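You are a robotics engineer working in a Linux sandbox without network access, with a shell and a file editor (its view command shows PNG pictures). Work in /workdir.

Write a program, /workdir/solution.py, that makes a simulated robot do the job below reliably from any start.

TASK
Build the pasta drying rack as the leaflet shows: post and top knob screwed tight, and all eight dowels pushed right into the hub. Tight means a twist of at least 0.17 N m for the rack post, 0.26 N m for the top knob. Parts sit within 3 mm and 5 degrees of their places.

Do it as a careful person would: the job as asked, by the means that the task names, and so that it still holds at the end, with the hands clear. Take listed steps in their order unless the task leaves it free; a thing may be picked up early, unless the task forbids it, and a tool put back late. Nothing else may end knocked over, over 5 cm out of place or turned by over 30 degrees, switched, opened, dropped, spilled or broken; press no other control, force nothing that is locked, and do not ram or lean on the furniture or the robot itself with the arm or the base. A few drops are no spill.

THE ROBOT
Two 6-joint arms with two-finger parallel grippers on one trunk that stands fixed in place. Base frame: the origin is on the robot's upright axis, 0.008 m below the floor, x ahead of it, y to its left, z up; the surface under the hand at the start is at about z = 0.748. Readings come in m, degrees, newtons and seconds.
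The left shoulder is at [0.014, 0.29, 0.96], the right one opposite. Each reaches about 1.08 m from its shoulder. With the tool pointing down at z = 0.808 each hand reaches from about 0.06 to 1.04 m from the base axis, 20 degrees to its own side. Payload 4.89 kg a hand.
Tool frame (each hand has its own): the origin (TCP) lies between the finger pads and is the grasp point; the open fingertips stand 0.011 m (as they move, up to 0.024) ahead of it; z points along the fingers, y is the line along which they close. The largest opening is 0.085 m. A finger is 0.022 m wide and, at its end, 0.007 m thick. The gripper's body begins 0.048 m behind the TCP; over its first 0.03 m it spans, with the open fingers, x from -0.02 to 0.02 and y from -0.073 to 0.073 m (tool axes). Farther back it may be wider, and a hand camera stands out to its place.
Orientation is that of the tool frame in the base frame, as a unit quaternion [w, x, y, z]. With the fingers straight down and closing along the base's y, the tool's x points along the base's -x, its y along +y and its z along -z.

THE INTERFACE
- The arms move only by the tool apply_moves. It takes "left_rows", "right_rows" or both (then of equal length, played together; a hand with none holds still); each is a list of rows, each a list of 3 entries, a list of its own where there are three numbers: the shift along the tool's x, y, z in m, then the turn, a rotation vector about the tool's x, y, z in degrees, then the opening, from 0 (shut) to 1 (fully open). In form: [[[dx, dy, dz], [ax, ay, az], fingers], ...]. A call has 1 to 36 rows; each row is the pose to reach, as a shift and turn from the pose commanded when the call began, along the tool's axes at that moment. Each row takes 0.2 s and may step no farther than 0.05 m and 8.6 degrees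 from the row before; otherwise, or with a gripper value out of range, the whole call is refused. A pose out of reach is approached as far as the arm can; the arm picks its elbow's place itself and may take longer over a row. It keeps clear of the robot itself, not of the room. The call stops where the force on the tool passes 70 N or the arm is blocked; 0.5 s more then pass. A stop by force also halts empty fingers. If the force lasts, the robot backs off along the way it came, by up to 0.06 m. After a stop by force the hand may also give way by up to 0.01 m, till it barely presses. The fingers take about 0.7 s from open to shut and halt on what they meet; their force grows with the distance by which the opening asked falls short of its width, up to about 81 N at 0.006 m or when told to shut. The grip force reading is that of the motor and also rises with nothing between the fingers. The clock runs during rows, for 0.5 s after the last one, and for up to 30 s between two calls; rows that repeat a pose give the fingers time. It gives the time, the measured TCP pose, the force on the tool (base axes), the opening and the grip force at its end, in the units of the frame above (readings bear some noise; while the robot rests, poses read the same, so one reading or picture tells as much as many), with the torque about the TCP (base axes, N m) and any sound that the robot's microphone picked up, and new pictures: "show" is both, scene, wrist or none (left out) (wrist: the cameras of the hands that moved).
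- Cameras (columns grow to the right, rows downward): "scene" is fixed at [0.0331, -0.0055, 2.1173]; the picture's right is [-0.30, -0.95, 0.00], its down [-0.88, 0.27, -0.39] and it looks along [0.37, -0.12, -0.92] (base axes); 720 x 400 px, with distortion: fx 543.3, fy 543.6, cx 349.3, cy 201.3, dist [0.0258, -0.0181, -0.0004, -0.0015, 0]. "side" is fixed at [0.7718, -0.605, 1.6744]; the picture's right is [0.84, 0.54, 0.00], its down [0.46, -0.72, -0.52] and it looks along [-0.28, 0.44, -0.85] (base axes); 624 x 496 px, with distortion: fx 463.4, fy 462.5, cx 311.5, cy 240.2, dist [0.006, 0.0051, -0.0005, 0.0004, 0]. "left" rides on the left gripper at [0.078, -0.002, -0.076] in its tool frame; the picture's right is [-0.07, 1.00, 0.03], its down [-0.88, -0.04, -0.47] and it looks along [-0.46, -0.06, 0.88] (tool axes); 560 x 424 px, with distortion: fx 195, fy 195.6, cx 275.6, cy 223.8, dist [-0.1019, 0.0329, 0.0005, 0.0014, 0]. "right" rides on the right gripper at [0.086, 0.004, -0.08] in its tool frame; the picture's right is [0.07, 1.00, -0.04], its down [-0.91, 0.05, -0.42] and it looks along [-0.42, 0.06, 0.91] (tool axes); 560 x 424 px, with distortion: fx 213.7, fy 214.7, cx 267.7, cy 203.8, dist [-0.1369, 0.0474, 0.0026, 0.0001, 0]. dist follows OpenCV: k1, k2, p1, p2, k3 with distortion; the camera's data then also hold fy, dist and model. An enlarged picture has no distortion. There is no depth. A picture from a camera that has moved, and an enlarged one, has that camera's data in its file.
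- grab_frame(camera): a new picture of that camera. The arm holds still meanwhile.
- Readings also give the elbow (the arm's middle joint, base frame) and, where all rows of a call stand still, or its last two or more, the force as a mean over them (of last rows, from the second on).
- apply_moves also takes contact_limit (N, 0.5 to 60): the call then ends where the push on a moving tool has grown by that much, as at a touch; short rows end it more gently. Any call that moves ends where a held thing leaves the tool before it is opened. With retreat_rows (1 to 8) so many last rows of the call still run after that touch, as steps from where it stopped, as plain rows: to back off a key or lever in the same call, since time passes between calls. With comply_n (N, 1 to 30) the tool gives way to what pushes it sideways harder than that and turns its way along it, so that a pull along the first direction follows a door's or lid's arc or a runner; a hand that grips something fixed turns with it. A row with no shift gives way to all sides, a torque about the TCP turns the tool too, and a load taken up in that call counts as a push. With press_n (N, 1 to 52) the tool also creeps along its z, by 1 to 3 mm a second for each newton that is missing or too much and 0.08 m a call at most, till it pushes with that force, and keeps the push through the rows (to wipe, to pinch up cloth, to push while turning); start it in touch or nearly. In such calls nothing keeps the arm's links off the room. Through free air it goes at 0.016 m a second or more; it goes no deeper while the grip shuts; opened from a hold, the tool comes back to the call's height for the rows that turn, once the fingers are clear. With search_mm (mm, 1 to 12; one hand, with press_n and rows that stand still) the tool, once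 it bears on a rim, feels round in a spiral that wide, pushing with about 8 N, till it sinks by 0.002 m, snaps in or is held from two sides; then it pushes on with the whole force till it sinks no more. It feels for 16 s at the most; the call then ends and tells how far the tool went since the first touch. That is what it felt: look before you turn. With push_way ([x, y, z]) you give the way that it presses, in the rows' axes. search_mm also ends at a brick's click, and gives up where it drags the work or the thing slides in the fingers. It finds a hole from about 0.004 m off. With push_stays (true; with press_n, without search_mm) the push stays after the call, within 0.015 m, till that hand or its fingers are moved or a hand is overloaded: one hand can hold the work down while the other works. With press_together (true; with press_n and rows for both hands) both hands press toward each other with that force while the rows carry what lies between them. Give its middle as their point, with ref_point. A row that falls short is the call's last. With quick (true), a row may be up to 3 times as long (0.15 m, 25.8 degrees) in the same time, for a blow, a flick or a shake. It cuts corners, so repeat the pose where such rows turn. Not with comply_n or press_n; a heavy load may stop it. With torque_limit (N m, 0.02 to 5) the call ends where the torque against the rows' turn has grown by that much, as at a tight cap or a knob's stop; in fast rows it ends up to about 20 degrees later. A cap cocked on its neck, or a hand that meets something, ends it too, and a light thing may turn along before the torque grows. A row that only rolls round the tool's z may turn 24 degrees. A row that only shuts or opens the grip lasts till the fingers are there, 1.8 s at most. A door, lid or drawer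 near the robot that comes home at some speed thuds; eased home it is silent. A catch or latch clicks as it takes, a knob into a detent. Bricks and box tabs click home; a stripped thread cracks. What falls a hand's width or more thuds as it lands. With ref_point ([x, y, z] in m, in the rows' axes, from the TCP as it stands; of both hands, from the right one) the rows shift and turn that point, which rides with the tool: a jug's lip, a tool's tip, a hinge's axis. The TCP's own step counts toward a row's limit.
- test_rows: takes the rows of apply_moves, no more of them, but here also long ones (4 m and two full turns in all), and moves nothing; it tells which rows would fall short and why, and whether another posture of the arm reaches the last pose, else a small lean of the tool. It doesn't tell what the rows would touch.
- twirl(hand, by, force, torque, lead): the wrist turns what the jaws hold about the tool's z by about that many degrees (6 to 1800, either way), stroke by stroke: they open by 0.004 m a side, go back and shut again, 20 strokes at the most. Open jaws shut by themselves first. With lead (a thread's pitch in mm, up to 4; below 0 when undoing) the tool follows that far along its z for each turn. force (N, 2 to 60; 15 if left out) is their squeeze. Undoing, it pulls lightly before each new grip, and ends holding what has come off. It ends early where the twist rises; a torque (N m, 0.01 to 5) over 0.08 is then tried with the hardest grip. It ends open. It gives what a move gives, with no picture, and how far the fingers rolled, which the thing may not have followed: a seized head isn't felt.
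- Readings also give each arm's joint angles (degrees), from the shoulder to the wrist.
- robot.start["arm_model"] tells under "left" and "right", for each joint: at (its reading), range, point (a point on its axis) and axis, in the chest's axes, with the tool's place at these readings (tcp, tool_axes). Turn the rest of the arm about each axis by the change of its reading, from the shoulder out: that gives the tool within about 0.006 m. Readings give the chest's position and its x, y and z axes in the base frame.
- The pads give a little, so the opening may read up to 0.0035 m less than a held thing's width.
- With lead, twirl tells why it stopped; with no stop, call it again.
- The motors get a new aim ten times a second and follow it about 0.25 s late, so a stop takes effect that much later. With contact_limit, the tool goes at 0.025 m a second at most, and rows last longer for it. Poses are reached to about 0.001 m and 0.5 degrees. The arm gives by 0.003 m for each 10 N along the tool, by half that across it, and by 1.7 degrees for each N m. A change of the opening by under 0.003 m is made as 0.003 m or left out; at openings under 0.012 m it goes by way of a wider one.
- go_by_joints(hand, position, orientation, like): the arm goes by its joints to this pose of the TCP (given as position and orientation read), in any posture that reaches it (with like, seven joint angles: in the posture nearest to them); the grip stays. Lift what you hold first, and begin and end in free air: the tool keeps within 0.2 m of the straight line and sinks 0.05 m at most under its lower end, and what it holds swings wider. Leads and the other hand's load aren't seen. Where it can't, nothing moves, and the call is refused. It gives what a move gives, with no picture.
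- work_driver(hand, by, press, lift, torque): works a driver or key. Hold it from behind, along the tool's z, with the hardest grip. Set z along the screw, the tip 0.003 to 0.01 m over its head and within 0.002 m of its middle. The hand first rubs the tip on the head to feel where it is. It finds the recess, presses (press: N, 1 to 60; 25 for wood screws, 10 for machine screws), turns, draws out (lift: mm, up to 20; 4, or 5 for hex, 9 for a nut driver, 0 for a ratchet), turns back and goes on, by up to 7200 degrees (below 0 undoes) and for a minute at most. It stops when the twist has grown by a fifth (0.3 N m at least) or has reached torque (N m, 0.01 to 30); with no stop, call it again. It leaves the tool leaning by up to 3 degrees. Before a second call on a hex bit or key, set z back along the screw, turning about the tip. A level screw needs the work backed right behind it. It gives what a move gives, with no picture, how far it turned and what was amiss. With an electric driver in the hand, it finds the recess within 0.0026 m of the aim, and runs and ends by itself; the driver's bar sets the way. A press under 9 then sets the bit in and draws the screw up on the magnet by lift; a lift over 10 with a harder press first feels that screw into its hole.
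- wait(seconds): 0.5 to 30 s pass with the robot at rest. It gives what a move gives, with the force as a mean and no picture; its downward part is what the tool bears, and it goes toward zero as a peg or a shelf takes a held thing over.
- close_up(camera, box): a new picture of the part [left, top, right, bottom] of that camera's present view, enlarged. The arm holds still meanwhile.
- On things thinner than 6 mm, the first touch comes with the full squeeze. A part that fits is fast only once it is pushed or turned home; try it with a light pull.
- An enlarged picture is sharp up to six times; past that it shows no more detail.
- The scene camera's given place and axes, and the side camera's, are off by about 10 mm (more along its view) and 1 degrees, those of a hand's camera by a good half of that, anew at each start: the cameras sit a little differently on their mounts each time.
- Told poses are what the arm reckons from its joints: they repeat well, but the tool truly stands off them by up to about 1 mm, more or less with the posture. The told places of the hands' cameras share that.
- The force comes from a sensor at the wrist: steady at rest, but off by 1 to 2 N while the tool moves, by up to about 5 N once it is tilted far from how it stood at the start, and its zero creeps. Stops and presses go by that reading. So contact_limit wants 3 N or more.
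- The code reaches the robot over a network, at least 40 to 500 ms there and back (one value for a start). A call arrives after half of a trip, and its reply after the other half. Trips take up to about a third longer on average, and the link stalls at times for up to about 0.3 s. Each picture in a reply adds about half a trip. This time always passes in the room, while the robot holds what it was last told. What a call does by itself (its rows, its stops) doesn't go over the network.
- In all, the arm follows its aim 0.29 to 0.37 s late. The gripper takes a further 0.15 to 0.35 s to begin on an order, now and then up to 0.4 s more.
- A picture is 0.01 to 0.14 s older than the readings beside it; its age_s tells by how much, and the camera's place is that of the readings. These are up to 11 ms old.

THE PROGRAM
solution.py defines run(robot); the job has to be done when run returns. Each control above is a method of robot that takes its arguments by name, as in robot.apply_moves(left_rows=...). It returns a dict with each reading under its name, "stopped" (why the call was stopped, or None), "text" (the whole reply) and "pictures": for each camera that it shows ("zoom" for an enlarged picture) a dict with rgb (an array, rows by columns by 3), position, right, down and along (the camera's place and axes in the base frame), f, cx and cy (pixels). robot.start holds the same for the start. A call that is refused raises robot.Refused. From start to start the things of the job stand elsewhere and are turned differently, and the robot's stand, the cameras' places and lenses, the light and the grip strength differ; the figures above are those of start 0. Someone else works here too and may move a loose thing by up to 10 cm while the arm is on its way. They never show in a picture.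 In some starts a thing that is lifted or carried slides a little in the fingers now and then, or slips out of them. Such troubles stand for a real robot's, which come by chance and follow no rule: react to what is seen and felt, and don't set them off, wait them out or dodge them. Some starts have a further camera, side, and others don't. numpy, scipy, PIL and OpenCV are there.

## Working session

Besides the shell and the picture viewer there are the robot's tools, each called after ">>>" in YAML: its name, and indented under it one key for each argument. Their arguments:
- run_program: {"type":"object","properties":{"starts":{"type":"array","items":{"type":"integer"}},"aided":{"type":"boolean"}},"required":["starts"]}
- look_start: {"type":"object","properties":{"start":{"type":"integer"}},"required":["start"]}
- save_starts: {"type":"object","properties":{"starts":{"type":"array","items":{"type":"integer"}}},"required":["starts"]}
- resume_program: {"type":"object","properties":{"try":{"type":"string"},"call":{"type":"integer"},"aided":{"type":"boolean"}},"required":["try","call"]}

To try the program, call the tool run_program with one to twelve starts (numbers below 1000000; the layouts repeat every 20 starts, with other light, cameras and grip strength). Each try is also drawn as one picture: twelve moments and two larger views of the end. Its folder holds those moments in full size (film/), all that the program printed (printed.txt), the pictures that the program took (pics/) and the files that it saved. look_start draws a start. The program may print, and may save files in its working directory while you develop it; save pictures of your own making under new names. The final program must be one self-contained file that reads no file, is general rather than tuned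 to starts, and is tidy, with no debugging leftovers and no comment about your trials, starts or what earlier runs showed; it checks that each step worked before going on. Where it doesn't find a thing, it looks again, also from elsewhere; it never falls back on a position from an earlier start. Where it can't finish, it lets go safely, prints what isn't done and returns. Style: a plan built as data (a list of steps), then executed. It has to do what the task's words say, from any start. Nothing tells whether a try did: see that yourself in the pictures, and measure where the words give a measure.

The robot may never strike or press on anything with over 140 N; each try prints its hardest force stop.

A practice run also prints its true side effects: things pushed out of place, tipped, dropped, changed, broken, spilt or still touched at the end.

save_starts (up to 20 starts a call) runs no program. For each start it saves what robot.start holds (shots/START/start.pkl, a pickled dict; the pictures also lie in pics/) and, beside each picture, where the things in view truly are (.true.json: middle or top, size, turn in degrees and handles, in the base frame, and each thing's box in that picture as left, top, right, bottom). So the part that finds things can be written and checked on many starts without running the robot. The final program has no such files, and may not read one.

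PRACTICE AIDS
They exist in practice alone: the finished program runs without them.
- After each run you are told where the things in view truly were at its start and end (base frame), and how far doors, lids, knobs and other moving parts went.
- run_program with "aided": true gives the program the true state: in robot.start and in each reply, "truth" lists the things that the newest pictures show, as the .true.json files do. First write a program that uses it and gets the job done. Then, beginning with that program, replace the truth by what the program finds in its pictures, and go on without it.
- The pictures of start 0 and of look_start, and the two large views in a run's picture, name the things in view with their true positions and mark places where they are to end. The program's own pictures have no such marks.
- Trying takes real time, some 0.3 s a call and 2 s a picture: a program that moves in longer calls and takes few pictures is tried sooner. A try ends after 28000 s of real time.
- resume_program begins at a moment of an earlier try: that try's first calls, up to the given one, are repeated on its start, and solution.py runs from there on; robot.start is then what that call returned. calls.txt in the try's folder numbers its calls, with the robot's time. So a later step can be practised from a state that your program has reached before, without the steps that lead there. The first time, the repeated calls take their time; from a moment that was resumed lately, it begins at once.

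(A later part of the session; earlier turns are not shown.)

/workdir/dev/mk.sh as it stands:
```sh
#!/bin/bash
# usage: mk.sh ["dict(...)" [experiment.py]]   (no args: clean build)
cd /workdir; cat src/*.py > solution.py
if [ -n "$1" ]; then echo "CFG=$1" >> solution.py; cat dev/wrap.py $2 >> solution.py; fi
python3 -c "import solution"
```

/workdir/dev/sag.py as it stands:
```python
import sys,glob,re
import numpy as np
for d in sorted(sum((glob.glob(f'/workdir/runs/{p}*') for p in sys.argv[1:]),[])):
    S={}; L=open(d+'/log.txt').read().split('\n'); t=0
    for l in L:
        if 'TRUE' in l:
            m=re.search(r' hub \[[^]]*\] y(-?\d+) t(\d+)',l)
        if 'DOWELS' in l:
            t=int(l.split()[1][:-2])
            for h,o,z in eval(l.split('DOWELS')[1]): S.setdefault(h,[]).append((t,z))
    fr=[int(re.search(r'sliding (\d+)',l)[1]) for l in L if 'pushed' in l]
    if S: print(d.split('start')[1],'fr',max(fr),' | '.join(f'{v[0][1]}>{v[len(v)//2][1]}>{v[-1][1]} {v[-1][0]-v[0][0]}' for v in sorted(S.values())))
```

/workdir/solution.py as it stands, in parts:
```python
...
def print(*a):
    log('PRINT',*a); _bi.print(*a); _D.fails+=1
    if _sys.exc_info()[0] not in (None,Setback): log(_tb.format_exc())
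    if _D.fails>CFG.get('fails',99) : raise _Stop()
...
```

>>> run_program:
  starts: [140,160,180,138,156]
  aided: true

```text
start 140: the program ran to its end; ended at 1331 s after 760 calls; force stops 0; side effects: none; picture: runs/063_start140/film.png
truly, at the start (base frame, m): marble foot middle [0.659, -0.197, 0.765], turned 9.0 degrees; rack hub middle [0.574, -0.019, 0.77], turned -90.0 degrees; drying dowel middle [0.656, 0.264, 0.774], turned -134.0 degrees; drying dowel middle [0.626, 0.228, 0.774], turned -134.0 degrees; drying dowel middle [0.595, 0.192, 0.774], turned -134.0 degrees; drying dowel middle [0.558, 0.164, 0.774], turned -134.0 degrees; drying dowel middle [0.439, -0.394, 0.774], turned -71.0 degrees; drying dowel middle [0.458, -0.438, 0.774], turned -71.0 degrees; drying dowel middle [0.466, -0.483, 0.774], turned -71.0 degrees; drying dowel middle [0.484, -0.526, 0.774], turned -71.0 degrees; rack post middle [0.455, -0.06, 0.784], turned 18.0 degrees; top knob middle [0.634, -0.382, 0.766], turned 11.0 degrees; tumbler middle [0.577, -0.676, 0.794], turned 122.0 degrees; balsamic bottle middle [0.73, -0.597, 0.824], turned 98.0 degrees; dowel cradle middle [0.462, -0.46, 0.76], turned -71.0 degrees; post cradle middle [0.448, -0.034, 0.764], turned 18.0 degrees
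truly, at the end (base frame, m): marble foot middle [0.66, -0.196, 0.765], turned 1.0 degrees; rack hub middle [0.66, -0.196, 1.032], turned 118.0 degrees; drying dowel middle [0.611, -0.104, 1.023], turned -152.0 degrees; drying dowel middle [0.568, -0.244, 1.022], turned 118.0 degrees; drying dowel middle [0.709, -0.287, 1.022], turned -152.0 degrees; drying dowel middle [0.752, -0.147, 1.022], turned 118.0 degrees; drying dowel middle [0.69, -0.096, 1.021], turned -17.0 degrees; drying dowel middle [0.759, -0.226, 1.021], turned -107.0 degrees; drying dowel middle [0.629, -0.295, 1.021], turned 163.0 degrees; drying dowel middle [0.56, -0.166, 1.021], turned 73.0 degrees; rack post middle [0.66, -0.196, 0.917], turned 156.0 degrees; top knob middle [0.66, -0.196, 1.072], turned -26.0 degrees; dowel cradle middle [0.462, -0.459, 0.76], turned -71.0 degrees
The rack is built.

start 160: the program ran to its end; ended at 1261 s after 733 calls; force stops 0; side effects: none; picture: runs/063_start160/film.png
truly, at the start (base frame, m): marble foot middle [0.659, -0.197, 0.765], turned 9.0 degrees; rack hub middle [0.574, -0.019, 0.77], turned -90.0 degrees; drying dowel middle [0.656, 0.264, 0.774], turned -134.0 degrees; drying dowel middle [0.626, 0.228, 0.774], turned -134.0 degrees; drying dowel middle [0.595, 0.192, 0.774], turned -134.0 degrees; drying dowel middle [0.558, 0.164, 0.774], turned -134.0 degrees; drying dowel middle [0.439, -0.394, 0.774], turned -71.0 degrees; drying dowel middle [0.458, -0.438, 0.774], turned -71.0 degrees; drying dowel middle [0.466, -0.483, 0.774], turned -71.0 degrees; drying dowel middle [0.484, -0.526, 0.774], turned -71.0 degrees; rack post middle [0.455, -0.06, 0.784], turned 18.0 degrees; top knob middle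 [0.634, -0.382, 0.766], turned 11.0 degrees; dowel cradle middle [0.462, -0.46, 0.76], turned -71.0 degrees; post cradle middle [0.448, -0.034, 0.764], turned 18.0 degrees; dowel cradle middle [0.609, 0.211, 0.76], turned -134.0 degrees; tumbler middle [0.577, -0.676, 0.794], turned 122.0 degrees
truly, at the end (base frame, m): marble foot middle [0.664, -0.199, 0.765], turned 7.0 degrees; rack hub middle [0.664, -0.199, 1.032], turned -56.0 degrees; drying dowel middle [0.577, -0.256, 1.022], turned -57.0 degrees; drying dowel middle [0.607, -0.112, 1.022], turned 34.0 degrees; drying dowel middle [0.721, -0.285, 1.022], turned -147.0 degrees; drying dowel middle [0.751, -0.142, 1.021], turned -56.0 degrees; drying dowel middle [0.644, -0.3, 1.021], turned 169.0 degrees; drying dowel middle [0.766, -0.219, 1.021], turned -102.0 degrees; drying dowel middle [0.684, -0.097, 1.021], turned -11.0 degrees; drying dowel middle [0.562, -0.178, 1.022], turned 79.0 degrees; rack post middle [0.664, -0.199, 0.917], turned 179.0 degrees; top knob middle [0.664, -0.199, 1.072], turned -83.0 degrees; dowel cradle middle [0.462, -0.46, 0.76], turned -71.0 degrees
The rack is built.

start 180: the program ran to its end; ended at 1372 s after 849 calls; force stops 0; side effects: none; picture: runs/063_start180/film.png
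truly, at the start (base frame, m): marble foot middle [0.659, -0.197, 0.765], turned 9.0 degrees; rack hub middle [0.574, -0.019, 0.77], turned -90.0 degrees; drying dowel middle [0.656, 0.264, 0.774], turned -134.0 degrees; drying dowel middle [0.626, 0.228, 0.774], turned -134.0 degrees; drying dowel middle [0.595, 0.192, 0.774], turned -134.0 degrees; drying dowel middle [0.558, 0.164, 0.774], turned -134.0 degrees; drying dowel middle [0.439, -0.394, 0.774], turned -71.0 degrees; drying dowel middle [0.458, -0.438, 0.774], turned -71.0 degrees; drying dowel middle [0.466, -0.483, 0.774], turned -71.0 degrees; drying dowel middle [0.484, -0.526, 0.774], turned -71.0 degrees; rack post middle [0.455, -0.06, 0.784], turned 18.0 degrees; top knob middle [0.634, -0.382, 0.766], turned 11.0 degrees; dowel cradle middle [0.462, -0.46, 0.76], turned -71.0 degrees; post cradle middle [0.448, -0.034, 0.764], turned 18.0 degrees; balsamic bottle middle [0.73, -0.597, 0.824], turned 98.0 degrees; dowel cradle middle [0.609, 0.211, 0.76], turned -134.0 degrees
truly, at the end (base frame, m): marble foot middle [0.665, -0.199, 0.765], turned 8.0 degrees; rack hub middle [0.665, -0.2, 1.032], turned 121.0 degrees; drying dowel middle [0.611, -0.111, 1.024], turned -148.0 degrees; drying dowel middle [0.753, -0.146, 1.022], turned -59.0 degrees; drying dowel middle [0.718, -0.288, 1.022], turned 31.0 degrees; drying dowel middle [0.576, -0.253, 1.021], turned -59.0 degrees; drying dowel middle [0.564, -0.175, 1.021], turned 76.0 degrees; drying dowel middle [0.688, -0.098, 1.02], turned -13.0 degrees; drying dowel middle [0.641, -0.301, 1.021], turned 167.0 degrees; drying dowel middle [0.766, -0.224, 1.021], turned -103.0 degrees; rack post middle [0.665, -0.199, 0.917], turned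 178.0 degrees; top knob middle [0.665, -0.199, 1.072], turned -83.0 degrees; dowel cradle middle [0.462, -0.459, 0.76], turned -71.0 degrees
The rack is built.

start 138: the program ran to its end; ended at 1537 s after 696 calls; force stops 0; side effects: none; picture: runs/063_start138/film.png
truly, at the start (base frame, m): marble foot middle [0.581, 0.202, 0.751], turned -92.0 degrees; rack hub middle [0.487, 0.336, 0.755], turned 13.0 degrees; drying dowel middle [0.424, 0.548, 0.759], turned -50.0 degrees; drying dowel middle [0.456, 0.515, 0.759], turned -50.0 degrees; drying dowel middle [0.488, 0.482, 0.759], turned -50.0 degrees; drying dowel middle [0.512, 0.443, 0.759], turned -50.0 degrees; drying dowel middle [0.734, -0.028, 0.759], turned -102.0 degrees; drying dowel middle [0.728, -0.072, 0.759], turned -102.0 degrees; drying dowel middle [0.712, -0.116, 0.759], turned -102.0 degrees; drying dowel middle [0.705, -0.16, 0.759], turned -102.0 degrees; rack post middle [0.406, 0.206, 0.769], turned -170.0 degrees; top knob middle [0.762, 0.087, 0.752], turned -145.0 degrees; leaflet middle [0.847, 0.406, 0.861], turned -73.0 degrees; dowel cradle middle [0.471, 0.497, 0.746], turned -50.0 degrees; dowel cradle middle [0.72, -0.094, 0.746], turned -102.0 degrees; post cradle middle [0.401, 0.232, 0.75], turned 10.0 degrees
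truly, at the end (base frame, m): marble foot middle [0.581, 0.202, 0.751], turned -93.0 degrees; rack hub middle [0.581, 0.202, 1.011], turned -29.0 degrees; drying dowel middle [0.678, 0.231, 1.001], turned -73.0 degrees; drying dowel middle [0.609, 0.105, 1.001], turned -163.0 degrees; drying dowel middle [0.483, 0.174, 1.001], turned 107.0 degrees; drying dowel middle [0.552, 0.299, 1.0], turned 17.0 degrees; drying dowel middle [0.63, 0.291, 1.002], turned -29.0 degrees; drying dowel middle [0.492, 0.251, 1.002], turned 61.0 degrees; drying dowel middle [0.669, 0.153, 1.002], turned -119.0 degrees; drying dowel middle [0.531, 0.113, 1.003], turned -29.0 degrees; rack post middle [0.581, 0.202, 0.9], turned -80.0 degrees; top knob middle [0.581, 0.202, 1.05], turned -150.0 degrees
The rack is built.

start 156: the program ran to its end; ended at 1170 s after 696 calls; force stops 0; side effects: none; picture: runs/063_start156/film.png
truly, at the start (base frame, m): marble foot middle [0.701, 0.089, 0.75], turned -90.0 degrees; rack hub middle [0.584, 0.283, 0.754], turned 32.0 degrees; drying dowel middle [0.615, 0.504, 0.758], turned -64.0 degrees; drying dowel middle [0.637, 0.466, 0.758], turned -64.0 degrees; drying dowel middle [0.66, 0.427, 0.758], turned -64.0 degrees; drying dowel middle [0.674, 0.385, 0.758], turned -64.0 degrees; drying dowel middle [0.696, -0.151, 0.758], turned -113.0 degrees; drying dowel middle [0.681, -0.193, 0.758], turned -113.0 degrees; drying dowel middle [0.657, -0.232, 0.758], turned -113.0 degrees; drying dowel middle [0.642, -0.274, 0.758], turned -113.0 degrees; rack post middle [0.557, 0.039, 0.767], turned 177.0 degrees; top knob middle [0.838, 0.04, 0.751], turned -168.0 degrees; dowel cradle middle [0.648, 0.445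, 0.745], turned -64.0 degrees; dowel cradle middle [0.669, -0.213, 0.745], turned -113.0 degrees; leaflet middle [0.913, 0.382, 0.862], turned -83.0 degrees; post cradle middle [0.557, 0.064, 0.749], turned -3.0 degrees
truly, at the end (base frame, m): marble foot middle [0.708, 0.089, 0.75], turned -107.0 degrees; rack hub middle [0.708, 0.088, 1.004], turned 44.0 degrees; drying dowel middle [0.636, 0.02, 0.995], turned 134.0 degrees; drying dowel middle [0.639, 0.16, 0.995], turned 44.0 degrees; drying dowel middle [0.776, 0.017, 0.995], turned 44.0 degrees; drying dowel middle [0.779, 0.157, 0.995], turned 134.0 degrees; drying dowel middle [0.807, 0.087, 0.994], turned -91.0 degrees; drying dowel middle [0.706, -0.011, 0.993], turned 179.0 degrees; drying dowel middle [0.71, 0.187, 0.994], turned -1.0 degrees; drying dowel middle [0.609, 0.09, 0.995], turned -91.0 degrees; rack post middle [0.708, 0.089, 0.895], turned 176.0 degrees; top knob middle [0.708, 0.089, 1.042], turned 86.0 degrees; chilli oil bottle middle [0.437, 0.563, 0.834], turned 42.0 degrees
The rack is built.
```

```bash
cd /workdir; python3 dev/sag.py 063; grep -h " tighten " runs/063_*/log.txt runs/061_*/log.txt | awk '{printf "%.2f ", $4} END{print ""}'; grep -c "PRINT Trying" runs/063_*/log.txt
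```

```text
138 fr 39 1.5>-1.5>-2.5 1024 | 1.5>-0.5>-1.5 928 | -0.5>-2.5>-1.5 831 | -0.5>0.5>-1.5 724 | -0.5>-0.5>-0.5 593 | 0.5>-0.5>-0.5 495 | -1.5>0.5>-0.5 389 | -1.5>1.5>0.5 282
140 fr 43 1.7>-1.3>-2.3 917 | 0.7>-1.3>-2.3 826 | 1.7>-1.3>-2.3 739 | 0.7>-2.3>-2.3 641 | 0.7>-0.3>-1.3 540 | 0.7>0.7>-1.3 450 | 0.7>-0.3>-1.3 360 | 0.7>0.7>-0.3 278
156 fr 14 -0.7>-0.7>-2.7 743 | 1.3>-0.7>-1.7 676 | 1.3>-0.7>-1.7 607 | -0.7>0.3>-0.7 540 | 1.3>0.3>-0.7 464 | 0.3>-0.7>-0.7 399 | 0.3>0.3>-0.7 333 | 0.3>0.3>-0.7 270
160 fr 29 1.7>-1.3>-2.3 863 | 0.7>0.7>-2.3 782 | 1.7>0.7>-2.3 709 | 0.7>-1.3>-1.3 629 | 0.7>-1.3>-2.3 525 | -0.3>-0.3>-1.3 440 | -0.3>0.7>-1.3 364 | -1.3>-0.3>-1.3 283
180 fr 29 0.7>0.7>-3.3 977 | -0.3>-0.3>-2.3 862 | -0.3>0.7>-2.3 753 | -0.3>1.7>-2.3 647 | -1.3>-0.3>-2.3 532 | -1.3>-0.3>-1.3 437 | -1.3>-0.3>-1.3 366 | -1.3>1.7>0.7 269
0.48 0.67 0.50 0.71 0.43 0.70 0.60 0.71 0.53 0.61 0.57 0.69 0.41 0.69 0.53 0.71 0.43 0.72 0.48 0.68 
runs/063_start138/log.txt:0
runs/063_start140/log.txt:0
runs/063_start156/log.txt:0
runs/063_start160/log.txt:0
runs/063_start180/log.txt:0
```

```bash
cd /workdir && dev/mk.sh && awk 'length>120' solution.py; grep -nE "open\(|CFG|pickle|truth|DOWEL_RISE" solution.py; cp solution.py bak/solution_064.py; rm -rf bak/src_i; cp -r src bak/src_i; diff solution.py bak/solution_059.py; tail -12 solution.py
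```

```text
25,26c25
< DOWEL_DROOP = 0.6       # degrees by which a dowel sinks while it is pushed in
< DOWEL_PLAY = 2.0        # degrees by which it can lean in its hole
---
> DOWEL_DROOP = 0.6       # degrees by which a dowel sinks in its hole's play
1141,1144c1140
<         """Follows the foot if it has been shifted.
< 
<         The rack hides much of it, so only places nearby are believed, and small shifts only in part.
<         """
---
>         """Follows the foot if it has been shifted. The rack hides much of it, so only places nearby are believed."""
1150c1146,1147
<         self.base = self.base + shift * ramp(norm(shift), 0.008, 0.022)
---
>         if norm(shift) > 0.012:
>             self.base = self.base + shift
1846,1850d1842
<     @property
<     def allowance(self):
<         """Degrees by which a dowel is left raised, because it slowly settles while the remaining ones go in."""
<         return DOWEL_PLAY * (1 + self.wanted[DOWEL_KIND]) / (1 + PARTS[DOWEL_KIND])
< 
2067,2068c2059
<         straighten = np.clip(swing(axis_of(dowel), -way), -2, 2) + seat[:3, 1] * self.allowance
<         hand.glide(turned(hand.aim, straighten, self.along(seat, HOLE_DEPTH / 2)))
---
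>         hand.glide(turned(hand.aim, np.clip(swing(axis_of(dowel), -way), -2, 2), self.along(seat, HOLE_DEPTH / 2)))
2091c2082
<         guess = self.dowel_seat(hub, hole, 0.006) @ nudge([0, 0, 0, 0, self.allowance - DOWEL_DROOP, 0])
---
>         guess = self.dowel_seat(hub, hole, 0.006)


def run(robot):
    builder = Builder(robot)
    for number, (name, step) in enumerate(PLAN):
        action = functools.partial(step, builder)
        tries = [[action]] + [[builder.recover, action]] * (ATTEMPTS - 1)
        if not any(succeeds(name, *actions) for actions in tries):
            any(succeeds("let go", builder.free_hands) for _ in range(3))
            print("Not done: " + "; ".join(name for name, _ in PLAN[number:]))
            return
    print("The rack is built.")
```

>>> run_program:
  starts: [661,682,703,724,745,766,787,808,829,850,860,873]

```text
start 661: the program ran to its end; ended at 1152 s after 596 calls; force stops 0; side effects: none; picture: runs/064_start661/film.png
truly, at the start (base frame, m): marble foot middle [0.706, -0.052, 0.75], turned -69.0 degrees; rack hub middle [0.644, 0.095, 0.754], turned -97.0 degrees; drying dowel middle [0.653, 0.303, 0.758], turned -127.0 degrees; drying dowel middle [0.63, 0.267, 0.758], turned -127.0 degrees; drying dowel middle [0.607, 0.231, 0.758], turned -127.0 degrees; drying dowel middle [0.577, 0.201, 0.758], turned -127.0 degrees; drying dowel middle [0.641, -0.341, 0.758], turned -55.0 degrees; drying dowel middle [0.668, -0.374, 0.758], turned -55.0 degrees; drying dowel middle [0.688, -0.413, 0.758], turned -55.0 degrees; drying dowel middle [0.714, -0.446, 0.758], turned -55.0 degrees; rack post middle [0.482, -0.075, 0.767], turned 171.0 degrees; top knob middle [0.565, -0.215, 0.751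], turned -65.0 degrees; dowel cradle middle [0.617, 0.25, 0.745], turned -127.0 degrees; leaflet middle [0.937, 0.049, 0.863], turned -89.0 degrees; dowel cradle middle [0.678, -0.394, 0.745], turned -55.0 degrees; spray bottle middle [0.868, -0.303, 0.869], turned 26.0 degrees
truly, at the end (base frame, m): marble foot middle [0.705, -0.051, 0.75], turned -71.0 degrees; rack hub middle [0.705, -0.052, 0.993], turned 175.0 degrees; drying dowel middle [0.799, -0.06, 0.985], turned 85.0 degrees; drying dowel middle [0.696, -0.146, 0.984], turned 175.0 degrees; drying dowel middle [0.61, -0.043, 0.985], turned 85.0 degrees; drying dowel middle [0.714, 0.043, 0.985], turned 175.0 degrees; drying dowel middle [0.644, 0.021, 0.985], turned -140.0 degrees; drying dowel middle [0.778, 0.009, 0.985], turned 130.0 degrees; drying dowel middle [0.765, -0.124, 0.985], turned 40.0 degrees; drying dowel middle [0.632, -0.112, 0.986], turned -50.0 degrees; rack post middle [0.705, -0.051, 0.889], turned 94.0 degrees; top knob middle [0.705, -0.051, 1.03], turned -40.0 degrees
The rack is built.

start 682: the program ran to its end; ended at 1272 s after 729 calls; force stops 0; side effects: none; picture: runs/064_start682/film.png
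truly, at the start (base frame, m): marble foot middle [0.572, -0.246, 0.764], turned 64.0 degrees; rack hub middle [0.507, -0.018, 0.768], turned -88.0 degrees; drying dowel middle [0.683, 0.142, 0.772], turned -76.0 degrees; drying dowel middle [0.696, 0.102, 0.772], turned -76.0 degrees; drying dowel middle [0.709, 0.061, 0.772], turned -76.0 degrees; drying dowel middle [0.713, 0.018, 0.772], turned -76.0 degrees; drying dowel middle [0.407, -0.48, 0.772], turned -138.0 degrees; drying dowel middle [0.378, -0.51, 0.772], turned -138.0 degrees; drying dowel middle [0.342, -0.535, 0.772], turned -138.0 degrees; drying dowel middle [0.313, -0.565, 0.772], turned -138.0 degrees; rack post middle [0.434, -0.275, 0.781], turned -13.0 degrees; top knob middle [0.609, -0.463, 0.765], turned 29.0 degrees; dowel cradle middle [0.36, -0.523, 0.76], turned -138.0 degrees; spray bottle middle [0.761, -0.545, 0.883], turned 67.0 degrees; pink salt rock middle [0.504, -0.751, 0.803], turned 52.0 degrees; post cradle middle [0.44, -0.251, 0.763], turned -13.0 degrees
truly, at the end (base frame, m): marble foot middle [0.577, -0.242, 0.764], turned 62.0 degrees; rack hub middle [0.577, -0.242, 1.008], turned 117.0 degrees; drying dowel middle [0.493, -0.286, 1.0], turned -63.0 degrees; drying dowel middle [0.533, -0.158, 1.0], turned -152.0 degrees; drying dowel middle [0.621, -0.326, 0.999], turned 28.0 degrees; drying dowel middle [0.661, -0.198, 1.0], turned 118.0 degrees; drying dowel middle [0.667, -0.27, 0.998], turned -108.0 degrees; drying dowel middle [0.605, -0.151, 0.998], turned -18.0 degrees; drying dowel middle [0.548, -0.332, 0.999], turned 162.0 degrees; drying dowel middle [0.486, -0.213, 0.999], turned 72.0 degrees; rack post middle [0.577, -0.242, 0.903], turned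 117.0 degrees; top knob middle [0.577, -0.242, 1.045], turned 68.0 degrees
The rack is built.

start 703: the program ran to its end; ended at 1146 s after 671 calls; force stops 0; side effects: none; picture: runs/064_start703/film.png
truly, at the start (base frame, m): marble foot middle [0.682, 0.086, 0.755], turned 96.0 degrees; rack hub middle [0.654, 0.261, 0.759], turned -96.0 degrees; drying dowel middle [0.606, 0.478, 0.763], turned -97.0 degrees; drying dowel middle [0.603, 0.435, 0.763], turned -97.0 degrees; drying dowel middle [0.601, 0.393, 0.763], turned -97.0 degrees; drying dowel middle [0.589, 0.351, 0.763], turned -97.0 degrees; drying dowel middle [0.524, -0.193, 0.763], turned -65.0 degrees; drying dowel middle [0.544, -0.229, 0.763], turned -65.0 degrees; drying dowel middle [0.557, -0.272, 0.763], turned -65.0 degrees; drying dowel middle [0.577, -0.308, 0.763], turned -65.0 degrees; rack post middle [0.496, 0.044, 0.771], turned -146.0 degrees; top knob middle [0.659, -0.141, 0.756], turned -59.0 degrees; dowel cradle middle [0.551, -0.251, 0.75], turned -65.0 degrees; post cradle middle [0.482, 0.064, 0.754], turned 34.0 degrees; chilli oil bottle middle [0.475, -0.469, 0.839], turned 80.0 degrees; dowel cradle middle [0.601, 0.414, 0.75], turned -97.0 degrees
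truly, at the end (base frame, m): marble foot middle [0.682, 0.086, 0.755], turned 95.0 degrees; rack hub middle [0.681, 0.086, 0.999], turned -131.0 degrees; drying dowel middle [0.689, -0.009, 0.991], turned 4.0 degrees; drying dowel middle [0.776, 0.094, 0.99], turned 94.0 degrees; drying dowel middle [0.586, 0.078, 0.991], turned -85.0 degrees; drying dowel middle [0.674, 0.181, 0.991], turned -176.0 degrees; drying dowel middle [0.609, 0.148, 0.991], turned -131.0 degrees; drying dowel middle [0.744, 0.158, 0.991], turned 139.0 degrees; drying dowel middle [0.754, 0.024, 0.991], turned 50.0 degrees; drying dowel middle [0.619, 0.014, 0.991], turned 140.0 degrees; rack post middle [0.682, 0.086, 0.894], turned -10.0 degrees; top knob middle [0.682, 0.086, 1.036], turned 34.0 degrees; chilli oil bottle middle [0.475, -0.469, 0.839], turned 80.0 degrees
The rack is built.

start 724: the program ran to its end; ended at 1243 s after 633 calls; force stops 0; side effects: none; picture: runs/064_start724/film.png
truly, at the start (base frame, m): marble foot middle [0.731, 0.085, 0.755], turned -178.0 degrees; rack hub middle [0.777, 0.263, 0.759], turned 91.0 degrees; drying dowel middle [0.513, 0.382, 0.763], turned -80.0 degrees; drying dowel middle [0.524, 0.339, 0.763], turned -80.0 degrees; drying dowel middle [0.535, 0.295, 0.763], turned -80.0 degrees; drying dowel middle [0.536, 0.25, 0.763], turned -80.0 degrees; drying dowel middle [0.748, -0.154, 0.763], turned -62.0 degrees; drying dowel middle [0.771, -0.19, 0.763], turned -62.0 degrees; drying dowel middle [0.787, -0.234, 0.763], turned -62.0 degrees; drying dowel middle [0.81, -0.272, 0.763], turned -62.0 degrees; rack post middle [0.549, 0.07, 0.772], turned -156.0 degrees; top knob middle [0.867,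 0.032, 0.756], turned 67.0 degrees; dowel cradle middle [0.528, 0.316, 0.75], turned -80.0 degrees; dowel cradle middle [0.779, -0.212, 0.75], turned -62.0 degrees; post cradle middle [0.537, 0.093, 0.754], turned 25.0 degrees; leaflet middle [0.93, 0.322, 0.868], turned -78.0 degrees
truly, at the end (base frame, m): marble foot middle [0.732, 0.086, 0.755], turned -179.0 degrees; rack hub middle [0.732, 0.086, 1.01], turned 53.0 degrees; drying dowel middle [0.653, 0.146, 1.002], turned -127.0 degrees; drying dowel middle [0.671, 0.007, 1.002], turned -38.0 degrees; drying dowel middle [0.811, 0.025, 1.001], turned 52.0 degrees; drying dowel middle [0.792, 0.165, 1.001], turned 143.0 degrees; drying dowel middle [0.746, -0.013, 1.0], turned -172.0 degrees; drying dowel middle [0.83, 0.099, 1.0], turned -82.0 degrees; drying dowel middle [0.719, 0.184, 1.001], turned 7.0 degrees; drying dowel middle [0.634, 0.072, 1.001], turned -82.0 degrees; rack post middle [0.732, 0.086, 0.901], turned 179.0 degrees; top knob middle [0.732, 0.086, 1.048], turned -140.0 degrees
The rack is built.

start 745: the program ran to its end; ended at 1349 s after 823 calls; force stops 0; side effects: none; picture: runs/064_start745/film.png
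truly, at the start (base frame, m): marble foot middle [0.704, 0.015, 0.76], turned -96.0 degrees; rack hub middle [0.545, 0.2, 0.764], turned -121.0 degrees; drying dowel middle [0.651, 0.434, 0.768], turned -98.0 degrees; drying dowel middle [0.648, 0.39, 0.768], turned -98.0 degrees; drying dowel middle [0.644, 0.346, 0.768], turned -98.0 degrees; drying dowel middle [0.632, 0.303, 0.768], turned -98.0 degrees; drying dowel middle [0.601, -0.201, 0.768], turned -88.0 degrees; drying dowel middle [0.605, -0.244, 0.768], turned -88.0 degrees; drying dowel middle [0.601, -0.289, 0.768], turned -88.0 degrees; drying dowel middle [0.605, -0.332, 0.768], turned -88.0 degrees; rack post middle [0.525, 0.005, 0.777], turned 171.0 degrees; top knob middle [0.585, -0.1, 0.761], turned -106.0 degrees; chilli oil bottle middle [0.776, -0.229, 0.844], turned -134.0 degrees; dowel cradle middle [0.603, -0.267, 0.755], turned -88.0 degrees; dowel cradle middle [0.644, 0.368, 0.755], turned -98.0 degrees; post cradle middle [0.527, 0.03, 0.759], turned -8.0 degrees
truly, at the end (base frame, m): marble foot middle [0.704, 0.014, 0.76], turned -99.0 degrees; rack hub middle [0.704, 0.015, 1.013], turned -43.0 degrees; drying dowel middle [0.632, 0.082, 1.005], turned 47.0 degrees; drying dowel middle [0.771, 0.087, 1.006], turned -43.0 degrees; drying dowel middle [0.775, -0.053, 1.004], turned -133.0 degrees; drying dowel middle [0.637, -0.058, 1.005], turned -43.0 degrees; drying dowel middle [0.707, -0.084, 1.003], turned 2.0 degrees; drying dowel middle [0.605, 0.011, 1.003], turned -88.0 degrees; drying dowel middle [0.7, 0.113, 1.004], turned -178.0 degrees; drying dowel middle [0.802, 0.018, 1.003], turned 92.0 degrees; rack post middle [0.704, 0.014, 0.904], turned -62.0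 degrees; top knob middle [0.704, 0.014, 1.051], turned 120.0 degrees
The rack is built.

start 766: the program ran to its end; ended at 1405 s after 695 calls; force stops 0; side effects: none; picture: runs/064_start766/film.png
truly, at the start (base frame, m): marble foot middle [0.564, 0.118, 0.755], turned -164.0 degrees; rack hub middle [0.6, 0.281, 0.758], turned -9.0 degrees; drying dowel middle [0.519, 0.585, 0.762], turned -104.0 degrees; drying dowel middle [0.512, 0.545, 0.762], turned -104.0 degrees; drying dowel middle [0.505, 0.504, 0.762], turned -104.0 degrees; drying dowel middle [0.489, 0.466, 0.762], turned -104.0 degrees; drying dowel middle [0.641, -0.124, 0.762], turned -110.0 degrees; drying dowel middle [0.63, -0.162, 0.762], turned -110.0 degrees; drying dowel middle [0.611, -0.2, 0.762], turned -110.0 degrees; drying dowel middle [0.599, -0.239, 0.762], turned -110.0 degrees; rack post middle [0.364, 0.173, 0.771], turned -12.0 degrees; top knob middle [0.635, -0.046, 0.756], turned -89.0 degrees; dowel cradle middle [0.621, -0.181, 0.75], turned -110.0 degrees; leaflet middle [0.747, 0.509, 0.88], turned -80.0 degrees; dowel cradle middle [0.507, 0.524, 0.75], turned -104.0 degrees; post cradle middle [0.37, 0.196, 0.754], turned -13.0 degrees
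truly, at the end (base frame, m): marble foot middle [0.565, 0.121, 0.755], turned -169.0 degrees; rack hub middle [0.566, 0.121, 0.99], turned -131.0 degrees; drying dowel middle [0.497, 0.182, 0.983], turned -131.0 degrees; drying dowel middle [0.505, 0.053, 0.982], turned -41.0 degrees; drying dowel middle [0.634, 0.06, 0.982], turned 49.0 degrees; drying dowel middle [0.626, 0.19, 0.982], turned 139.0 degrees; drying dowel middle [0.657, 0.127, 0.98], turned 94.0 degrees; drying dowel middle [0.56, 0.213, 0.981], turned 4.0 degrees; drying dowel middle [0.572, 0.03, 0.982], turned -176.0 degrees; drying dowel middle [0.474, 0.115, 0.981], turned 94.0 degrees; rack post middle [0.565, 0.121, 0.889], turned -113.0 degrees; top knob middle [0.565, 0.121, 1.025], turned 109.0 degrees
Trying to put the top knob where the dowels will not overhang it: the knob has moved
The rack is built.

start 787: the program ran to its end; ended at 1094 s after 651 calls; force stops 0; side effects: none; picture: runs/064_start787/film.png
truly, at the start (base frame, m): marble foot middle [0.72, 0.109, 0.761], turned 125.0 degrees; rack hub middle [0.627, 0.259, 0.765], turned -88.0 degrees; drying dowel middle [0.648, 0.532, 0.769], turned -93.0 degrees; drying dowel middle [0.648, 0.492, 0.769], turned -93.0 degrees; drying dowel middle [0.648, 0.452, 0.769], turned -93.0 degrees; drying dowel middle [0.641, 0.412, 0.769], turned -93.0 degrees; drying dowel middle [0.592, -0.102, 0.769], turned -118.0 degrees; drying dowel middle [0.575, -0.139, 0.769], turned -118.0 degrees; drying dowel middle [0.552, -0.172, 0.769], turned -118.0 degrees; drying dowel middle [0.536, -0.208, 0.769], turned -118.0 degrees; rack post middle [0.511, 0.131, 0.777], turned -12.0 degrees; top knob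 middle [0.822, -0.027, 0.762], turned -147.0 degrees; dowel cradle middle [0.563, -0.156, 0.757], turned -118.0 degrees; pink salt rock middle [0.742, -0.272, 0.801], turned -54.0 degrees; dowel cradle middle [0.647, 0.472, 0.757], turned -93.0 degrees; post cradle middle [0.516, 0.153, 0.76], turned -12.0 degrees
truly, at the end (base frame, m): marble foot middle [0.725, 0.11, 0.761], turned 122.0 degrees; rack hub middle [0.724, 0.11, 0.991], turned 86.0 degrees; drying dowel middle [0.657, 0.051, 0.983], turned -49.0 degrees; drying dowel middle [0.665, 0.177, 0.985], turned -138.0 degrees; drying dowel middle [0.783, 0.042, 0.983], turned 41.0 degrees; drying dowel middle [0.792, 0.169, 0.983], turned 131.0 degrees; drying dowel middle [0.73, 0.199, 0.983], turned 176.0 degrees; drying dowel middle [0.814, 0.103, 0.984], turned 86.0 degrees; drying dowel middle [0.718, 0.02, 0.983], turned -5.0 degrees; drying dowel middle [0.635, 0.116, 0.983], turned -94.0 degrees; rack post middle [0.725, 0.11, 0.893], turned 141.0 degrees; top knob middle [0.725, 0.11, 1.026], turned 60.0 degrees
The rack is built.

start 808: the program ran to its end; ended at 1511 s after 673 calls; force stops 0; side effects: none; picture: runs/064_start808/film.png
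truly, at the start (base frame, m): marble foot middle [0.643, -0.164, 0.748], turned -179.0 degrees; rack hub middle [0.691, 0.064, 0.752], turned -98.0 degrees; drying dowel middle [0.555, 0.212, 0.756], turned -118.0 degrees; drying dowel middle [0.537, 0.173, 0.756], turned -118.0 degrees; drying dowel middle [0.52, 0.133, 0.756], turned -118.0 degrees; drying dowel middle [0.495, 0.099, 0.756], turned -118.0 degrees; drying dowel middle [0.482, -0.336, 0.756], turned -124.0 degrees; drying dowel middle [0.461, -0.373, 0.756], turned -124.0 degrees; drying dowel middle [0.431, -0.406, 0.756], turned -124.0 degrees; drying dowel middle [0.41, -0.442, 0.756], turned -124.0 degrees; rack post middle [0.471, -0.102, 0.765], turned -11.0 degrees; top knob middle [0.723, -0.287, 0.749], turned 59.0 degrees; dowel cradle middle [0.527, 0.153, 0.744], turned -118.0 degrees; leaflet middle [0.906, 0.094, 0.859], turned -86.0 degrees; post cradle middle [0.477, -0.078, 0.747], turned -11.0 degrees; dowel cradle middle [0.446, -0.39, 0.744], turned -124.0 degrees
truly, at the end (base frame, m): marble foot middle [0.646, -0.164, 0.748], turned 180.0 degrees; rack hub middle [0.646, -0.164, 0.993], turned -105.0 degrees; drying dowel middle [0.598, -0.082, 0.985], turned -150.0 degrees; drying dowel middle [0.563, -0.212, 0.984], turned -60.0 degrees; drying dowel middle [0.694, -0.247, 0.984], turned 30.0 degrees; drying dowel middle [0.728, -0.117, 0.984], turned 120.0 degrees; drying dowel middle [0.62, -0.256, 0.983], turned -16.0 degrees; drying dowel middle [0.737, -0.19, 0.983], turned 74.0 degrees; drying dowel middle [0.671, -0.073, 0.983], turned -16.0 degrees; drying dowel middle [0.554, -0.138, 0.983], turned 74.0 degrees; rack post middle [0.646, -0.164, 0.888],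 turned -43.0 degrees; top knob middle [0.646, -0.164, 1.03], turned -73.0 degrees
Trying to put the top knob where the dowels will not overhang it: the knob has moved
The rack is built.

start 829: the program ran to its end; ended at 1234 s after 729 calls; force stops 0; side effects: none; picture: runs/064_start829/film.png
truly, at the start (base frame, m): marble foot middle [0.749, -0.065, 0.747], turned -76.0 degrees; rack hub middle [0.833, 0.144, 0.751], turned -101.0 degrees; drying dowel middle [0.689, 0.344, 0.755], turned -97.0 degrees; drying dowel middle [0.686, 0.303, 0.755], turned -97.0 degrees; drying dowel middle [0.684, 0.262, 0.755], turned -97.0 degrees; drying dowel middle [0.673, 0.222, 0.755], turned -97.0 degrees; drying dowel middle [0.551, -0.336, 0.755], turned -90.0 degrees; drying dowel middle [0.553, -0.376, 0.755], turned -90.0 degrees; drying dowel middle [0.547, -0.418, 0.755], turned -90.0 degrees; drying dowel middle [0.55, -0.459, 0.755], turned -90.0 degrees; rack post middle [0.518, -0.16, 0.763], turned 167.0 degrees; top knob middle [0.857, -0.259, 0.748], turned 135.0 degrees; dowel cradle middle [0.55, -0.397, 0.743], turned -90.0 degrees; dowel cradle middle [0.684, 0.282, 0.743], turned -97.0 degrees; balsamic bottle middle [0.524, 0.454, 0.808], turned -179.0 degrees; post cradle middle [0.523, -0.137, 0.746], turned -13.0 degrees
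truly, at the end (base frame, m): marble foot middle [0.75, -0.063, 0.747], turned -83.0 degrees; rack hub middle [0.75, -0.064, 0.983], turned -128.0 degrees; drying dowel middle [0.761, -0.155, 0.974], turned -173.0 degrees; drying dowel middle [0.658, -0.076, 0.975], turned 98.0 degrees; drying dowel middle [0.841, -0.052, 0.975], turned -82.0 degrees; drying dowel middle [0.738, 0.027, 0.974], turned -172.0 degrees; drying dowel middle [0.823, -0.12, 0.975], turned 52.0 degrees; drying dowel middle [0.806, 0.009, 0.975], turned 142.0 degrees; drying dowel middle [0.677, -0.008, 0.975], turned -128.0 degrees; drying dowel middle [0.694, -0.137, 0.975], turned -38.0 degrees; rack post middle [0.75, -0.063, 0.882], turned -33.0 degrees; top knob middle [0.75, -0.063, 1.018], turned 24.0 degrees; balsamic bottle middle [0.524, 0.454, 0.808], turned -179.0 degrees
The rack is built.

start 850: the program ran to its end; ended at 1414 s after 760 calls; force stops 0; side effects: none; picture: runs/064_start850/film.png
truly, at the start (base frame, m): marble foot middle [0.795, -0.014, 0.751], turned 5.0 degrees; rack hub middle [0.652, 0.093, 0.755], turned -123.0 degrees; drying dowel middle [0.663, 0.409, 0.759], turned -109.0 degrees; drying dowel middle [0.652, 0.37, 0.759], turned -109.0 degrees; drying dowel middle [0.642, 0.331, 0.759], turned -109.0 degrees; drying dowel middle [0.624, 0.294, 0.759], turned -109.0 degrees; drying dowel middle [0.862, -0.264, 0.759], turned -92.0 degrees; drying dowel middle [0.863, -0.303, 0.759], turned -92.0 degrees; drying dowel middle [0.856, -0.345, 0.759], turned -92.0 degrees; drying dowel middle [0.857, -0.385, 0.759], turned -92.0 degrees; rack post middle [0.591, -0.063, 0.767], turned -163.0 degrees; top knob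 middle [0.767, -0.178, 0.752], turned -80.0 degrees; tumbler middle [0.64, -0.296, 0.782], turned 93.0 degrees; dowel cradle middle [0.86, -0.324, 0.747], turned -92.0 degrees; post cradle middle [0.584, -0.042, 0.75], turned 17.0 degrees; dowel cradle middle [0.646, 0.35, 0.747], turned -109.0 degrees
truly, at the end (base frame, m): marble foot middle [0.792, -0.017, 0.751], turned -2.0 degrees; rack hub middle [0.792, -0.017, 0.984], turned -48.0 degrees; drying dowel middle [0.731, 0.05, 0.976], turned -138.0 degrees; drying dowel middle [0.724, -0.078, 0.976], turned -48.0 degrees; drying dowel middle [0.852, -0.085, 0.976], turned 42.0 degrees; drying dowel middle [0.859, 0.044, 0.977], turned 132.0 degrees; drying dowel middle [0.882, -0.022, 0.976], turned 87.0 degrees; drying dowel middle [0.787, -0.108, 0.976], turned -3.0 degrees; drying dowel middle [0.796, 0.073, 0.976], turned 177.0 degrees; drying dowel middle [0.701, -0.012, 0.976], turned -93.0 degrees; rack post middle [0.792, -0.017, 0.884], turned -136.0 degrees; top knob middle [0.792, -0.017, 1.019], turned -164.0 degrees
Trying to put the top knob where the dowels will not overhang it: the knob has moved
The rack is built.

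start 860: the program ran to its end; ended at 1556 s after 774 calls; force stops 0; side effects: none; picture: runs/064_start860/film.png
truly, at the start (base frame, m): marble foot middle [0.659, -0.197, 0.765], turned 9.0 degrees; rack hub middle [0.574, -0.019, 0.77], turned -90.0 degrees; drying dowel middle [0.656, 0.264, 0.774], turned -134.0 degrees; drying dowel middle [0.626, 0.228, 0.774], turned -134.0 degrees; drying dowel middle [0.595, 0.192, 0.774], turned -134.0 degrees; drying dowel middle [0.558, 0.164, 0.774], turned -134.0 degrees; drying dowel middle [0.439, -0.394, 0.774], turned -71.0 degrees; drying dowel middle [0.458, -0.438, 0.774], turned -71.0 degrees; drying dowel middle [0.466, -0.483, 0.774], turned -71.0 degrees; drying dowel middle [0.484, -0.526, 0.774], turned -71.0 degrees; rack post middle [0.455, -0.06, 0.784], turned 18.0 degrees; top knob middle [0.634, -0.382, 0.766], turned 11.0 degrees; dowel cradle middle [0.462, -0.46, 0.76], turned -71.0 degrees; tumbler middle [0.577, -0.676, 0.794], turned 122.0 degrees; post cradle middle [0.448, -0.034, 0.764], turned 18.0 degrees; balsamic bottle middle [0.73, -0.597, 0.824], turned 98.0 degrees
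truly, at the end (base frame, m): marble foot middle [0.659, -0.199, 0.765], turned 7.0 degrees; rack hub middle [0.659, -0.199, 1.032], turned -57.0 degrees; drying dowel middle [0.603, -0.112, 1.022], turned -147.0 degrees; drying dowel middle [0.572, -0.255, 1.022], turned 123.0 degrees; drying dowel middle [0.715, -0.286, 1.021], turned -147.0 degrees; drying dowel middle [0.746, -0.143, 1.022], turned 123.0 degrees; drying dowel middle [0.76, -0.221, 1.02], turned -102.0 degrees; drying dowel middle [0.637, -0.301, 1.02], turned 167.0 degrees; drying dowel middle [0.681, -0.098, 1.02], turned -12.0 degrees; drying dowel middle [0.558, -0.177, 1.021], turned 78.0 degrees; rack post middle [0.659, -0.199, 0.917], turned 161.0 degrees; top knob middle [0.659, -0.199, 1.072], turned -37.0 degrees; dowel cradle middle [0.462, -0.46, 0.76], turned -71.0 degrees
Trying to push dowel 5 into the hub: the dowel is not where it was seen
The rack is built.

start 873: the program ran to its end; ended at 1622 s after 869 calls; force stops 0; side effects: none; picture: runs/064_start873/film.png
truly, at the start (base frame, m): marble foot middle [0.865, -0.033, 0.756], turned -83.0 degrees; rack hub middle [0.875, 0.174, 0.76], turned -111.0 degrees; drying dowel middle [0.777, 0.399, 0.765], turned -86.0 degrees; drying dowel middle [0.784, 0.354, 0.765], turned -86.0 degrees; drying dowel middle [0.79, 0.309, 0.765], turned -86.0 degrees; drying dowel middle [0.787, 0.264, 0.765], turned -86.0 degrees; drying dowel middle [0.839, -0.24, 0.765], turned -69.0 degrees; drying dowel middle [0.858, -0.281, 0.765], turned -69.0 degrees; drying dowel middle [0.868, -0.325, 0.765], turned -69.0 degrees; drying dowel middle [0.888, -0.366, 0.765], turned -69.0 degrees; rack post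 middle [0.695, -0.002, 0.774], turned -168.0 degrees; top knob middle [0.941, -0.131, 0.757], turned 115.0 degrees; post cradle middle [0.688, 0.022, 0.755], turned 12.0 degrees; dowel cradle middle [0.785, 0.331, 0.751], turned -86.0 degrees; dowel cradle middle [0.863, -0.303, 0.751], turned -69.0 degrees
truly, at the end (base frame, m): marble foot middle [0.866, -0.038, 0.756], turned -85.0 degrees; rack hub middle [0.866, -0.038, 1.014], turned 19.0 degrees; drying dowel middle [0.835, 0.057, 1.005], turned -162.0 degrees; drying dowel middle [0.771, -0.07, 1.004], turned -72.0 degrees; drying dowel middle [0.898, -0.134, 1.004], turned 18.0 degrees; drying dowel middle [0.961, -0.006, 1.004], turned 109.0 degrees; drying dowel middle [0.911, 0.052, 1.003], turned 153.0 degrees; drying dowel middle [0.956, -0.083, 1.004], turned -116.0 degrees; drying dowel middle [0.82, -0.128, 1.005], turned 153.0 degrees; drying dowel middle [0.776, 0.006, 1.004], turned -117.0 degrees; rack post middle [0.866, -0.038, 0.904], turned -160.0 degrees; top knob middle [0.866, -0.038, 1.053], turned -132.0 degrees
The rack is built.
```

```bash
cd /workdir && cat > dev/chk064.py <<'E'
import numpy as np
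S=[1.083,0.988,0.988,0.994,1.038,1.031,0.956,0.931,0.994,0.956,0.944,0.969,0.969,1.05]
E={661:([705,-51,750],[705,-52,993],[[799,-60,985],[696,-146,984],[610,-43,985],[714,43,985],[644,21,985],[778,9,985],[765,-124,985],[632,-112,986]],889,1030),
682:([577,-242,764],[577,-242,1008],[[493,-286,1000],[533,-158,1000],[621,-326,999],[661,-198,1000],[667,-270,998],[605,-151,998],[548,-332,999],[486,-213,999]],903,1045),
703:([682,86,755],[681,86,999],[[689,-9,991],[776,94,990],[586,78,991],[674,181,991],[609,148,991],[744,158,991],[754,24,991],[619,14,991]],894,1036),
724:([732,86,755],[732,86,1010],[[653,146,1002],[671,7,1002],[811,25,1001],[792,165,1001],[746,-13,1000],[830,99,1000],[719,184,1001],[634,72,1001]],901,1048),
745:([704,14,760],[704,15,1013],[[632,82,1005],[771,87,1006],[775,-53,1004],[637,-58,1005],[707,-84,1003],[605,11,1003],[700,113,1004],[802,18,1003]],904,1051),
766:([565,121,755],[566,121,990],[[497,182,983],[505,53,982],[634,60,982],[626,190,982],[657,127,980],[560,213,981],[572,30,982],[474,115,981]],889,1025),
787:([725,110,761],[724,110,991],[[657,51,983],[665,177,985],[783,42,983],[792,169,983],[730,199,983],[814,103,984],[718,20,983],[635,116,983]],893,1026),
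808:([646,-164,748],[646,-164,993],[[598,-82,985],[563,-212,984],[694,-247,984],[728,-117,984],[620,-256,983],[737,-190,983],[671,-73,983],[554,-138,983]],888,1030),
829:([750,-63,747],[750,-64,983],[[761,-155,974],[658,-76,975],[841,-52,975],[738,27,974],[823,-120,975],[806,9,975],[677,-8,975],[694,-137,975]],882,1018),
850:([792,-17,751],[792,-17,984],[[731,50,976],[724,-78,976],[852,-85,976],[859,44,977],[882,-22,976],[787,-108,976],[796,73,976],[701,-12,976]],884,1019),
860:([659,-199,765],[659,-199,1032],[[603,-112,1022],[572,-255,1022],[715,-286,1021],[746,-143,1022],[760,-221,1020],[637,-301,1020],[681,-98,1020],[558,-177,1021]],917,1072),
873:([866,-38,756],[866,-38,1014],[[835,57,1005],[771,-70,1004],[898,-134,1004],[961,-6,1004],[911,52,1003],[956,-83,1004],[820,-128,1005],[776,6,1004]],904,1053)}
for n,(f,h,D,p,k) in E.items():
    s=S[n%20]; f,h,D=map(np.array,(f,h,D)); r=np.hypot(*(D-h)[:,:2].T)-96*s
    hz=np.mean([h[2],f[2]+246*s,p+105.5*s,k-37*s]); z=D[:,2]-hz+8*s
    print(n,'s %.3f'%s,'dowel out %.1f..%.1f'%(r.min(),r.max()),'z %.1f..%.1f'%(z.min(),z.max()),'post %.1f'%(p-f[2]-140.5*s),'hub %.1f'%(h[2]-f[2]-246*s),'knob %.1f'%(k-h[2]-37*s))
E
python3 dev/chk064.py; cmp solution.py runs/064_start873/solution.py && echo same file
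python3 - <<'E'
import cv2,glob,numpy as np
ims=[]
for d in sorted(glob.glob('/workdir/runs/064_*')):
    I=cv2.imread(sorted(glob.glob(d+'/film/*'))[-1]); I=cv2.resize(I,(450,250)); cv2.putText(I,d[-3:],(5,240),0,.8,(0,255,255),2); ims.append(I)
cv2.imwrite('/workdir/viz/ends064.png',np.vstack([np.hstack(ims[k:k+3]) for k in range(0,len(ims),3)]))
E
```

```text
661 s 0.988 dowel out -1.1..0.6 z -1.3..0.7 post 0.2 hub -0.0 knob 0.4
682 s 0.988 dowel out -0.6..0.7 z -1.8..0.2 post 0.2 hub 1.0 knob 0.4
703 s 0.994 dowel out -0.4..0.4 z -1.2..-0.2 post -0.7 hub -0.5 knob 0.2
724 s 1.038 dowel out -0.8..0.3 z -1.8..0.2 post 0.2 hub -0.3 knob -0.4
745 s 1.031 dowel out -0.9..0.1 z -1.8..1.2 post -0.9 hub -0.6 knob -0.1
766 s 0.956 dowel out -0.6..0.4 z -2.3..0.7 post -0.3 hub -0.2 knob -0.4
787 s 0.931 dowel out -0.2..0.9 z -0.5..1.5 post 1.2 hub 1.0 knob 0.6
808 s 0.994 dowel out -1.1..0.5 z -2.0..0.0 post 0.3 hub 0.5 knob 0.2
829 s 0.956 dowel out -0.1..1.0 z -1.0..-0.0 post 0.7 hub 0.8 knob -0.4
850 s 0.944 dowel out -0.5..0.7 z -0.2..0.8 post 0.4 hub 0.8 knob 0.1
860 s 1.083 dowel out -0.6..0.4 z -3.0..-1.0 post -0.2 hub 0.6 knob -0.1
873 s 1.050 dowel out -0.9..0.4 z -2.9..-0.9 post 0.5 hub -0.3 knob 0.1
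same file
```

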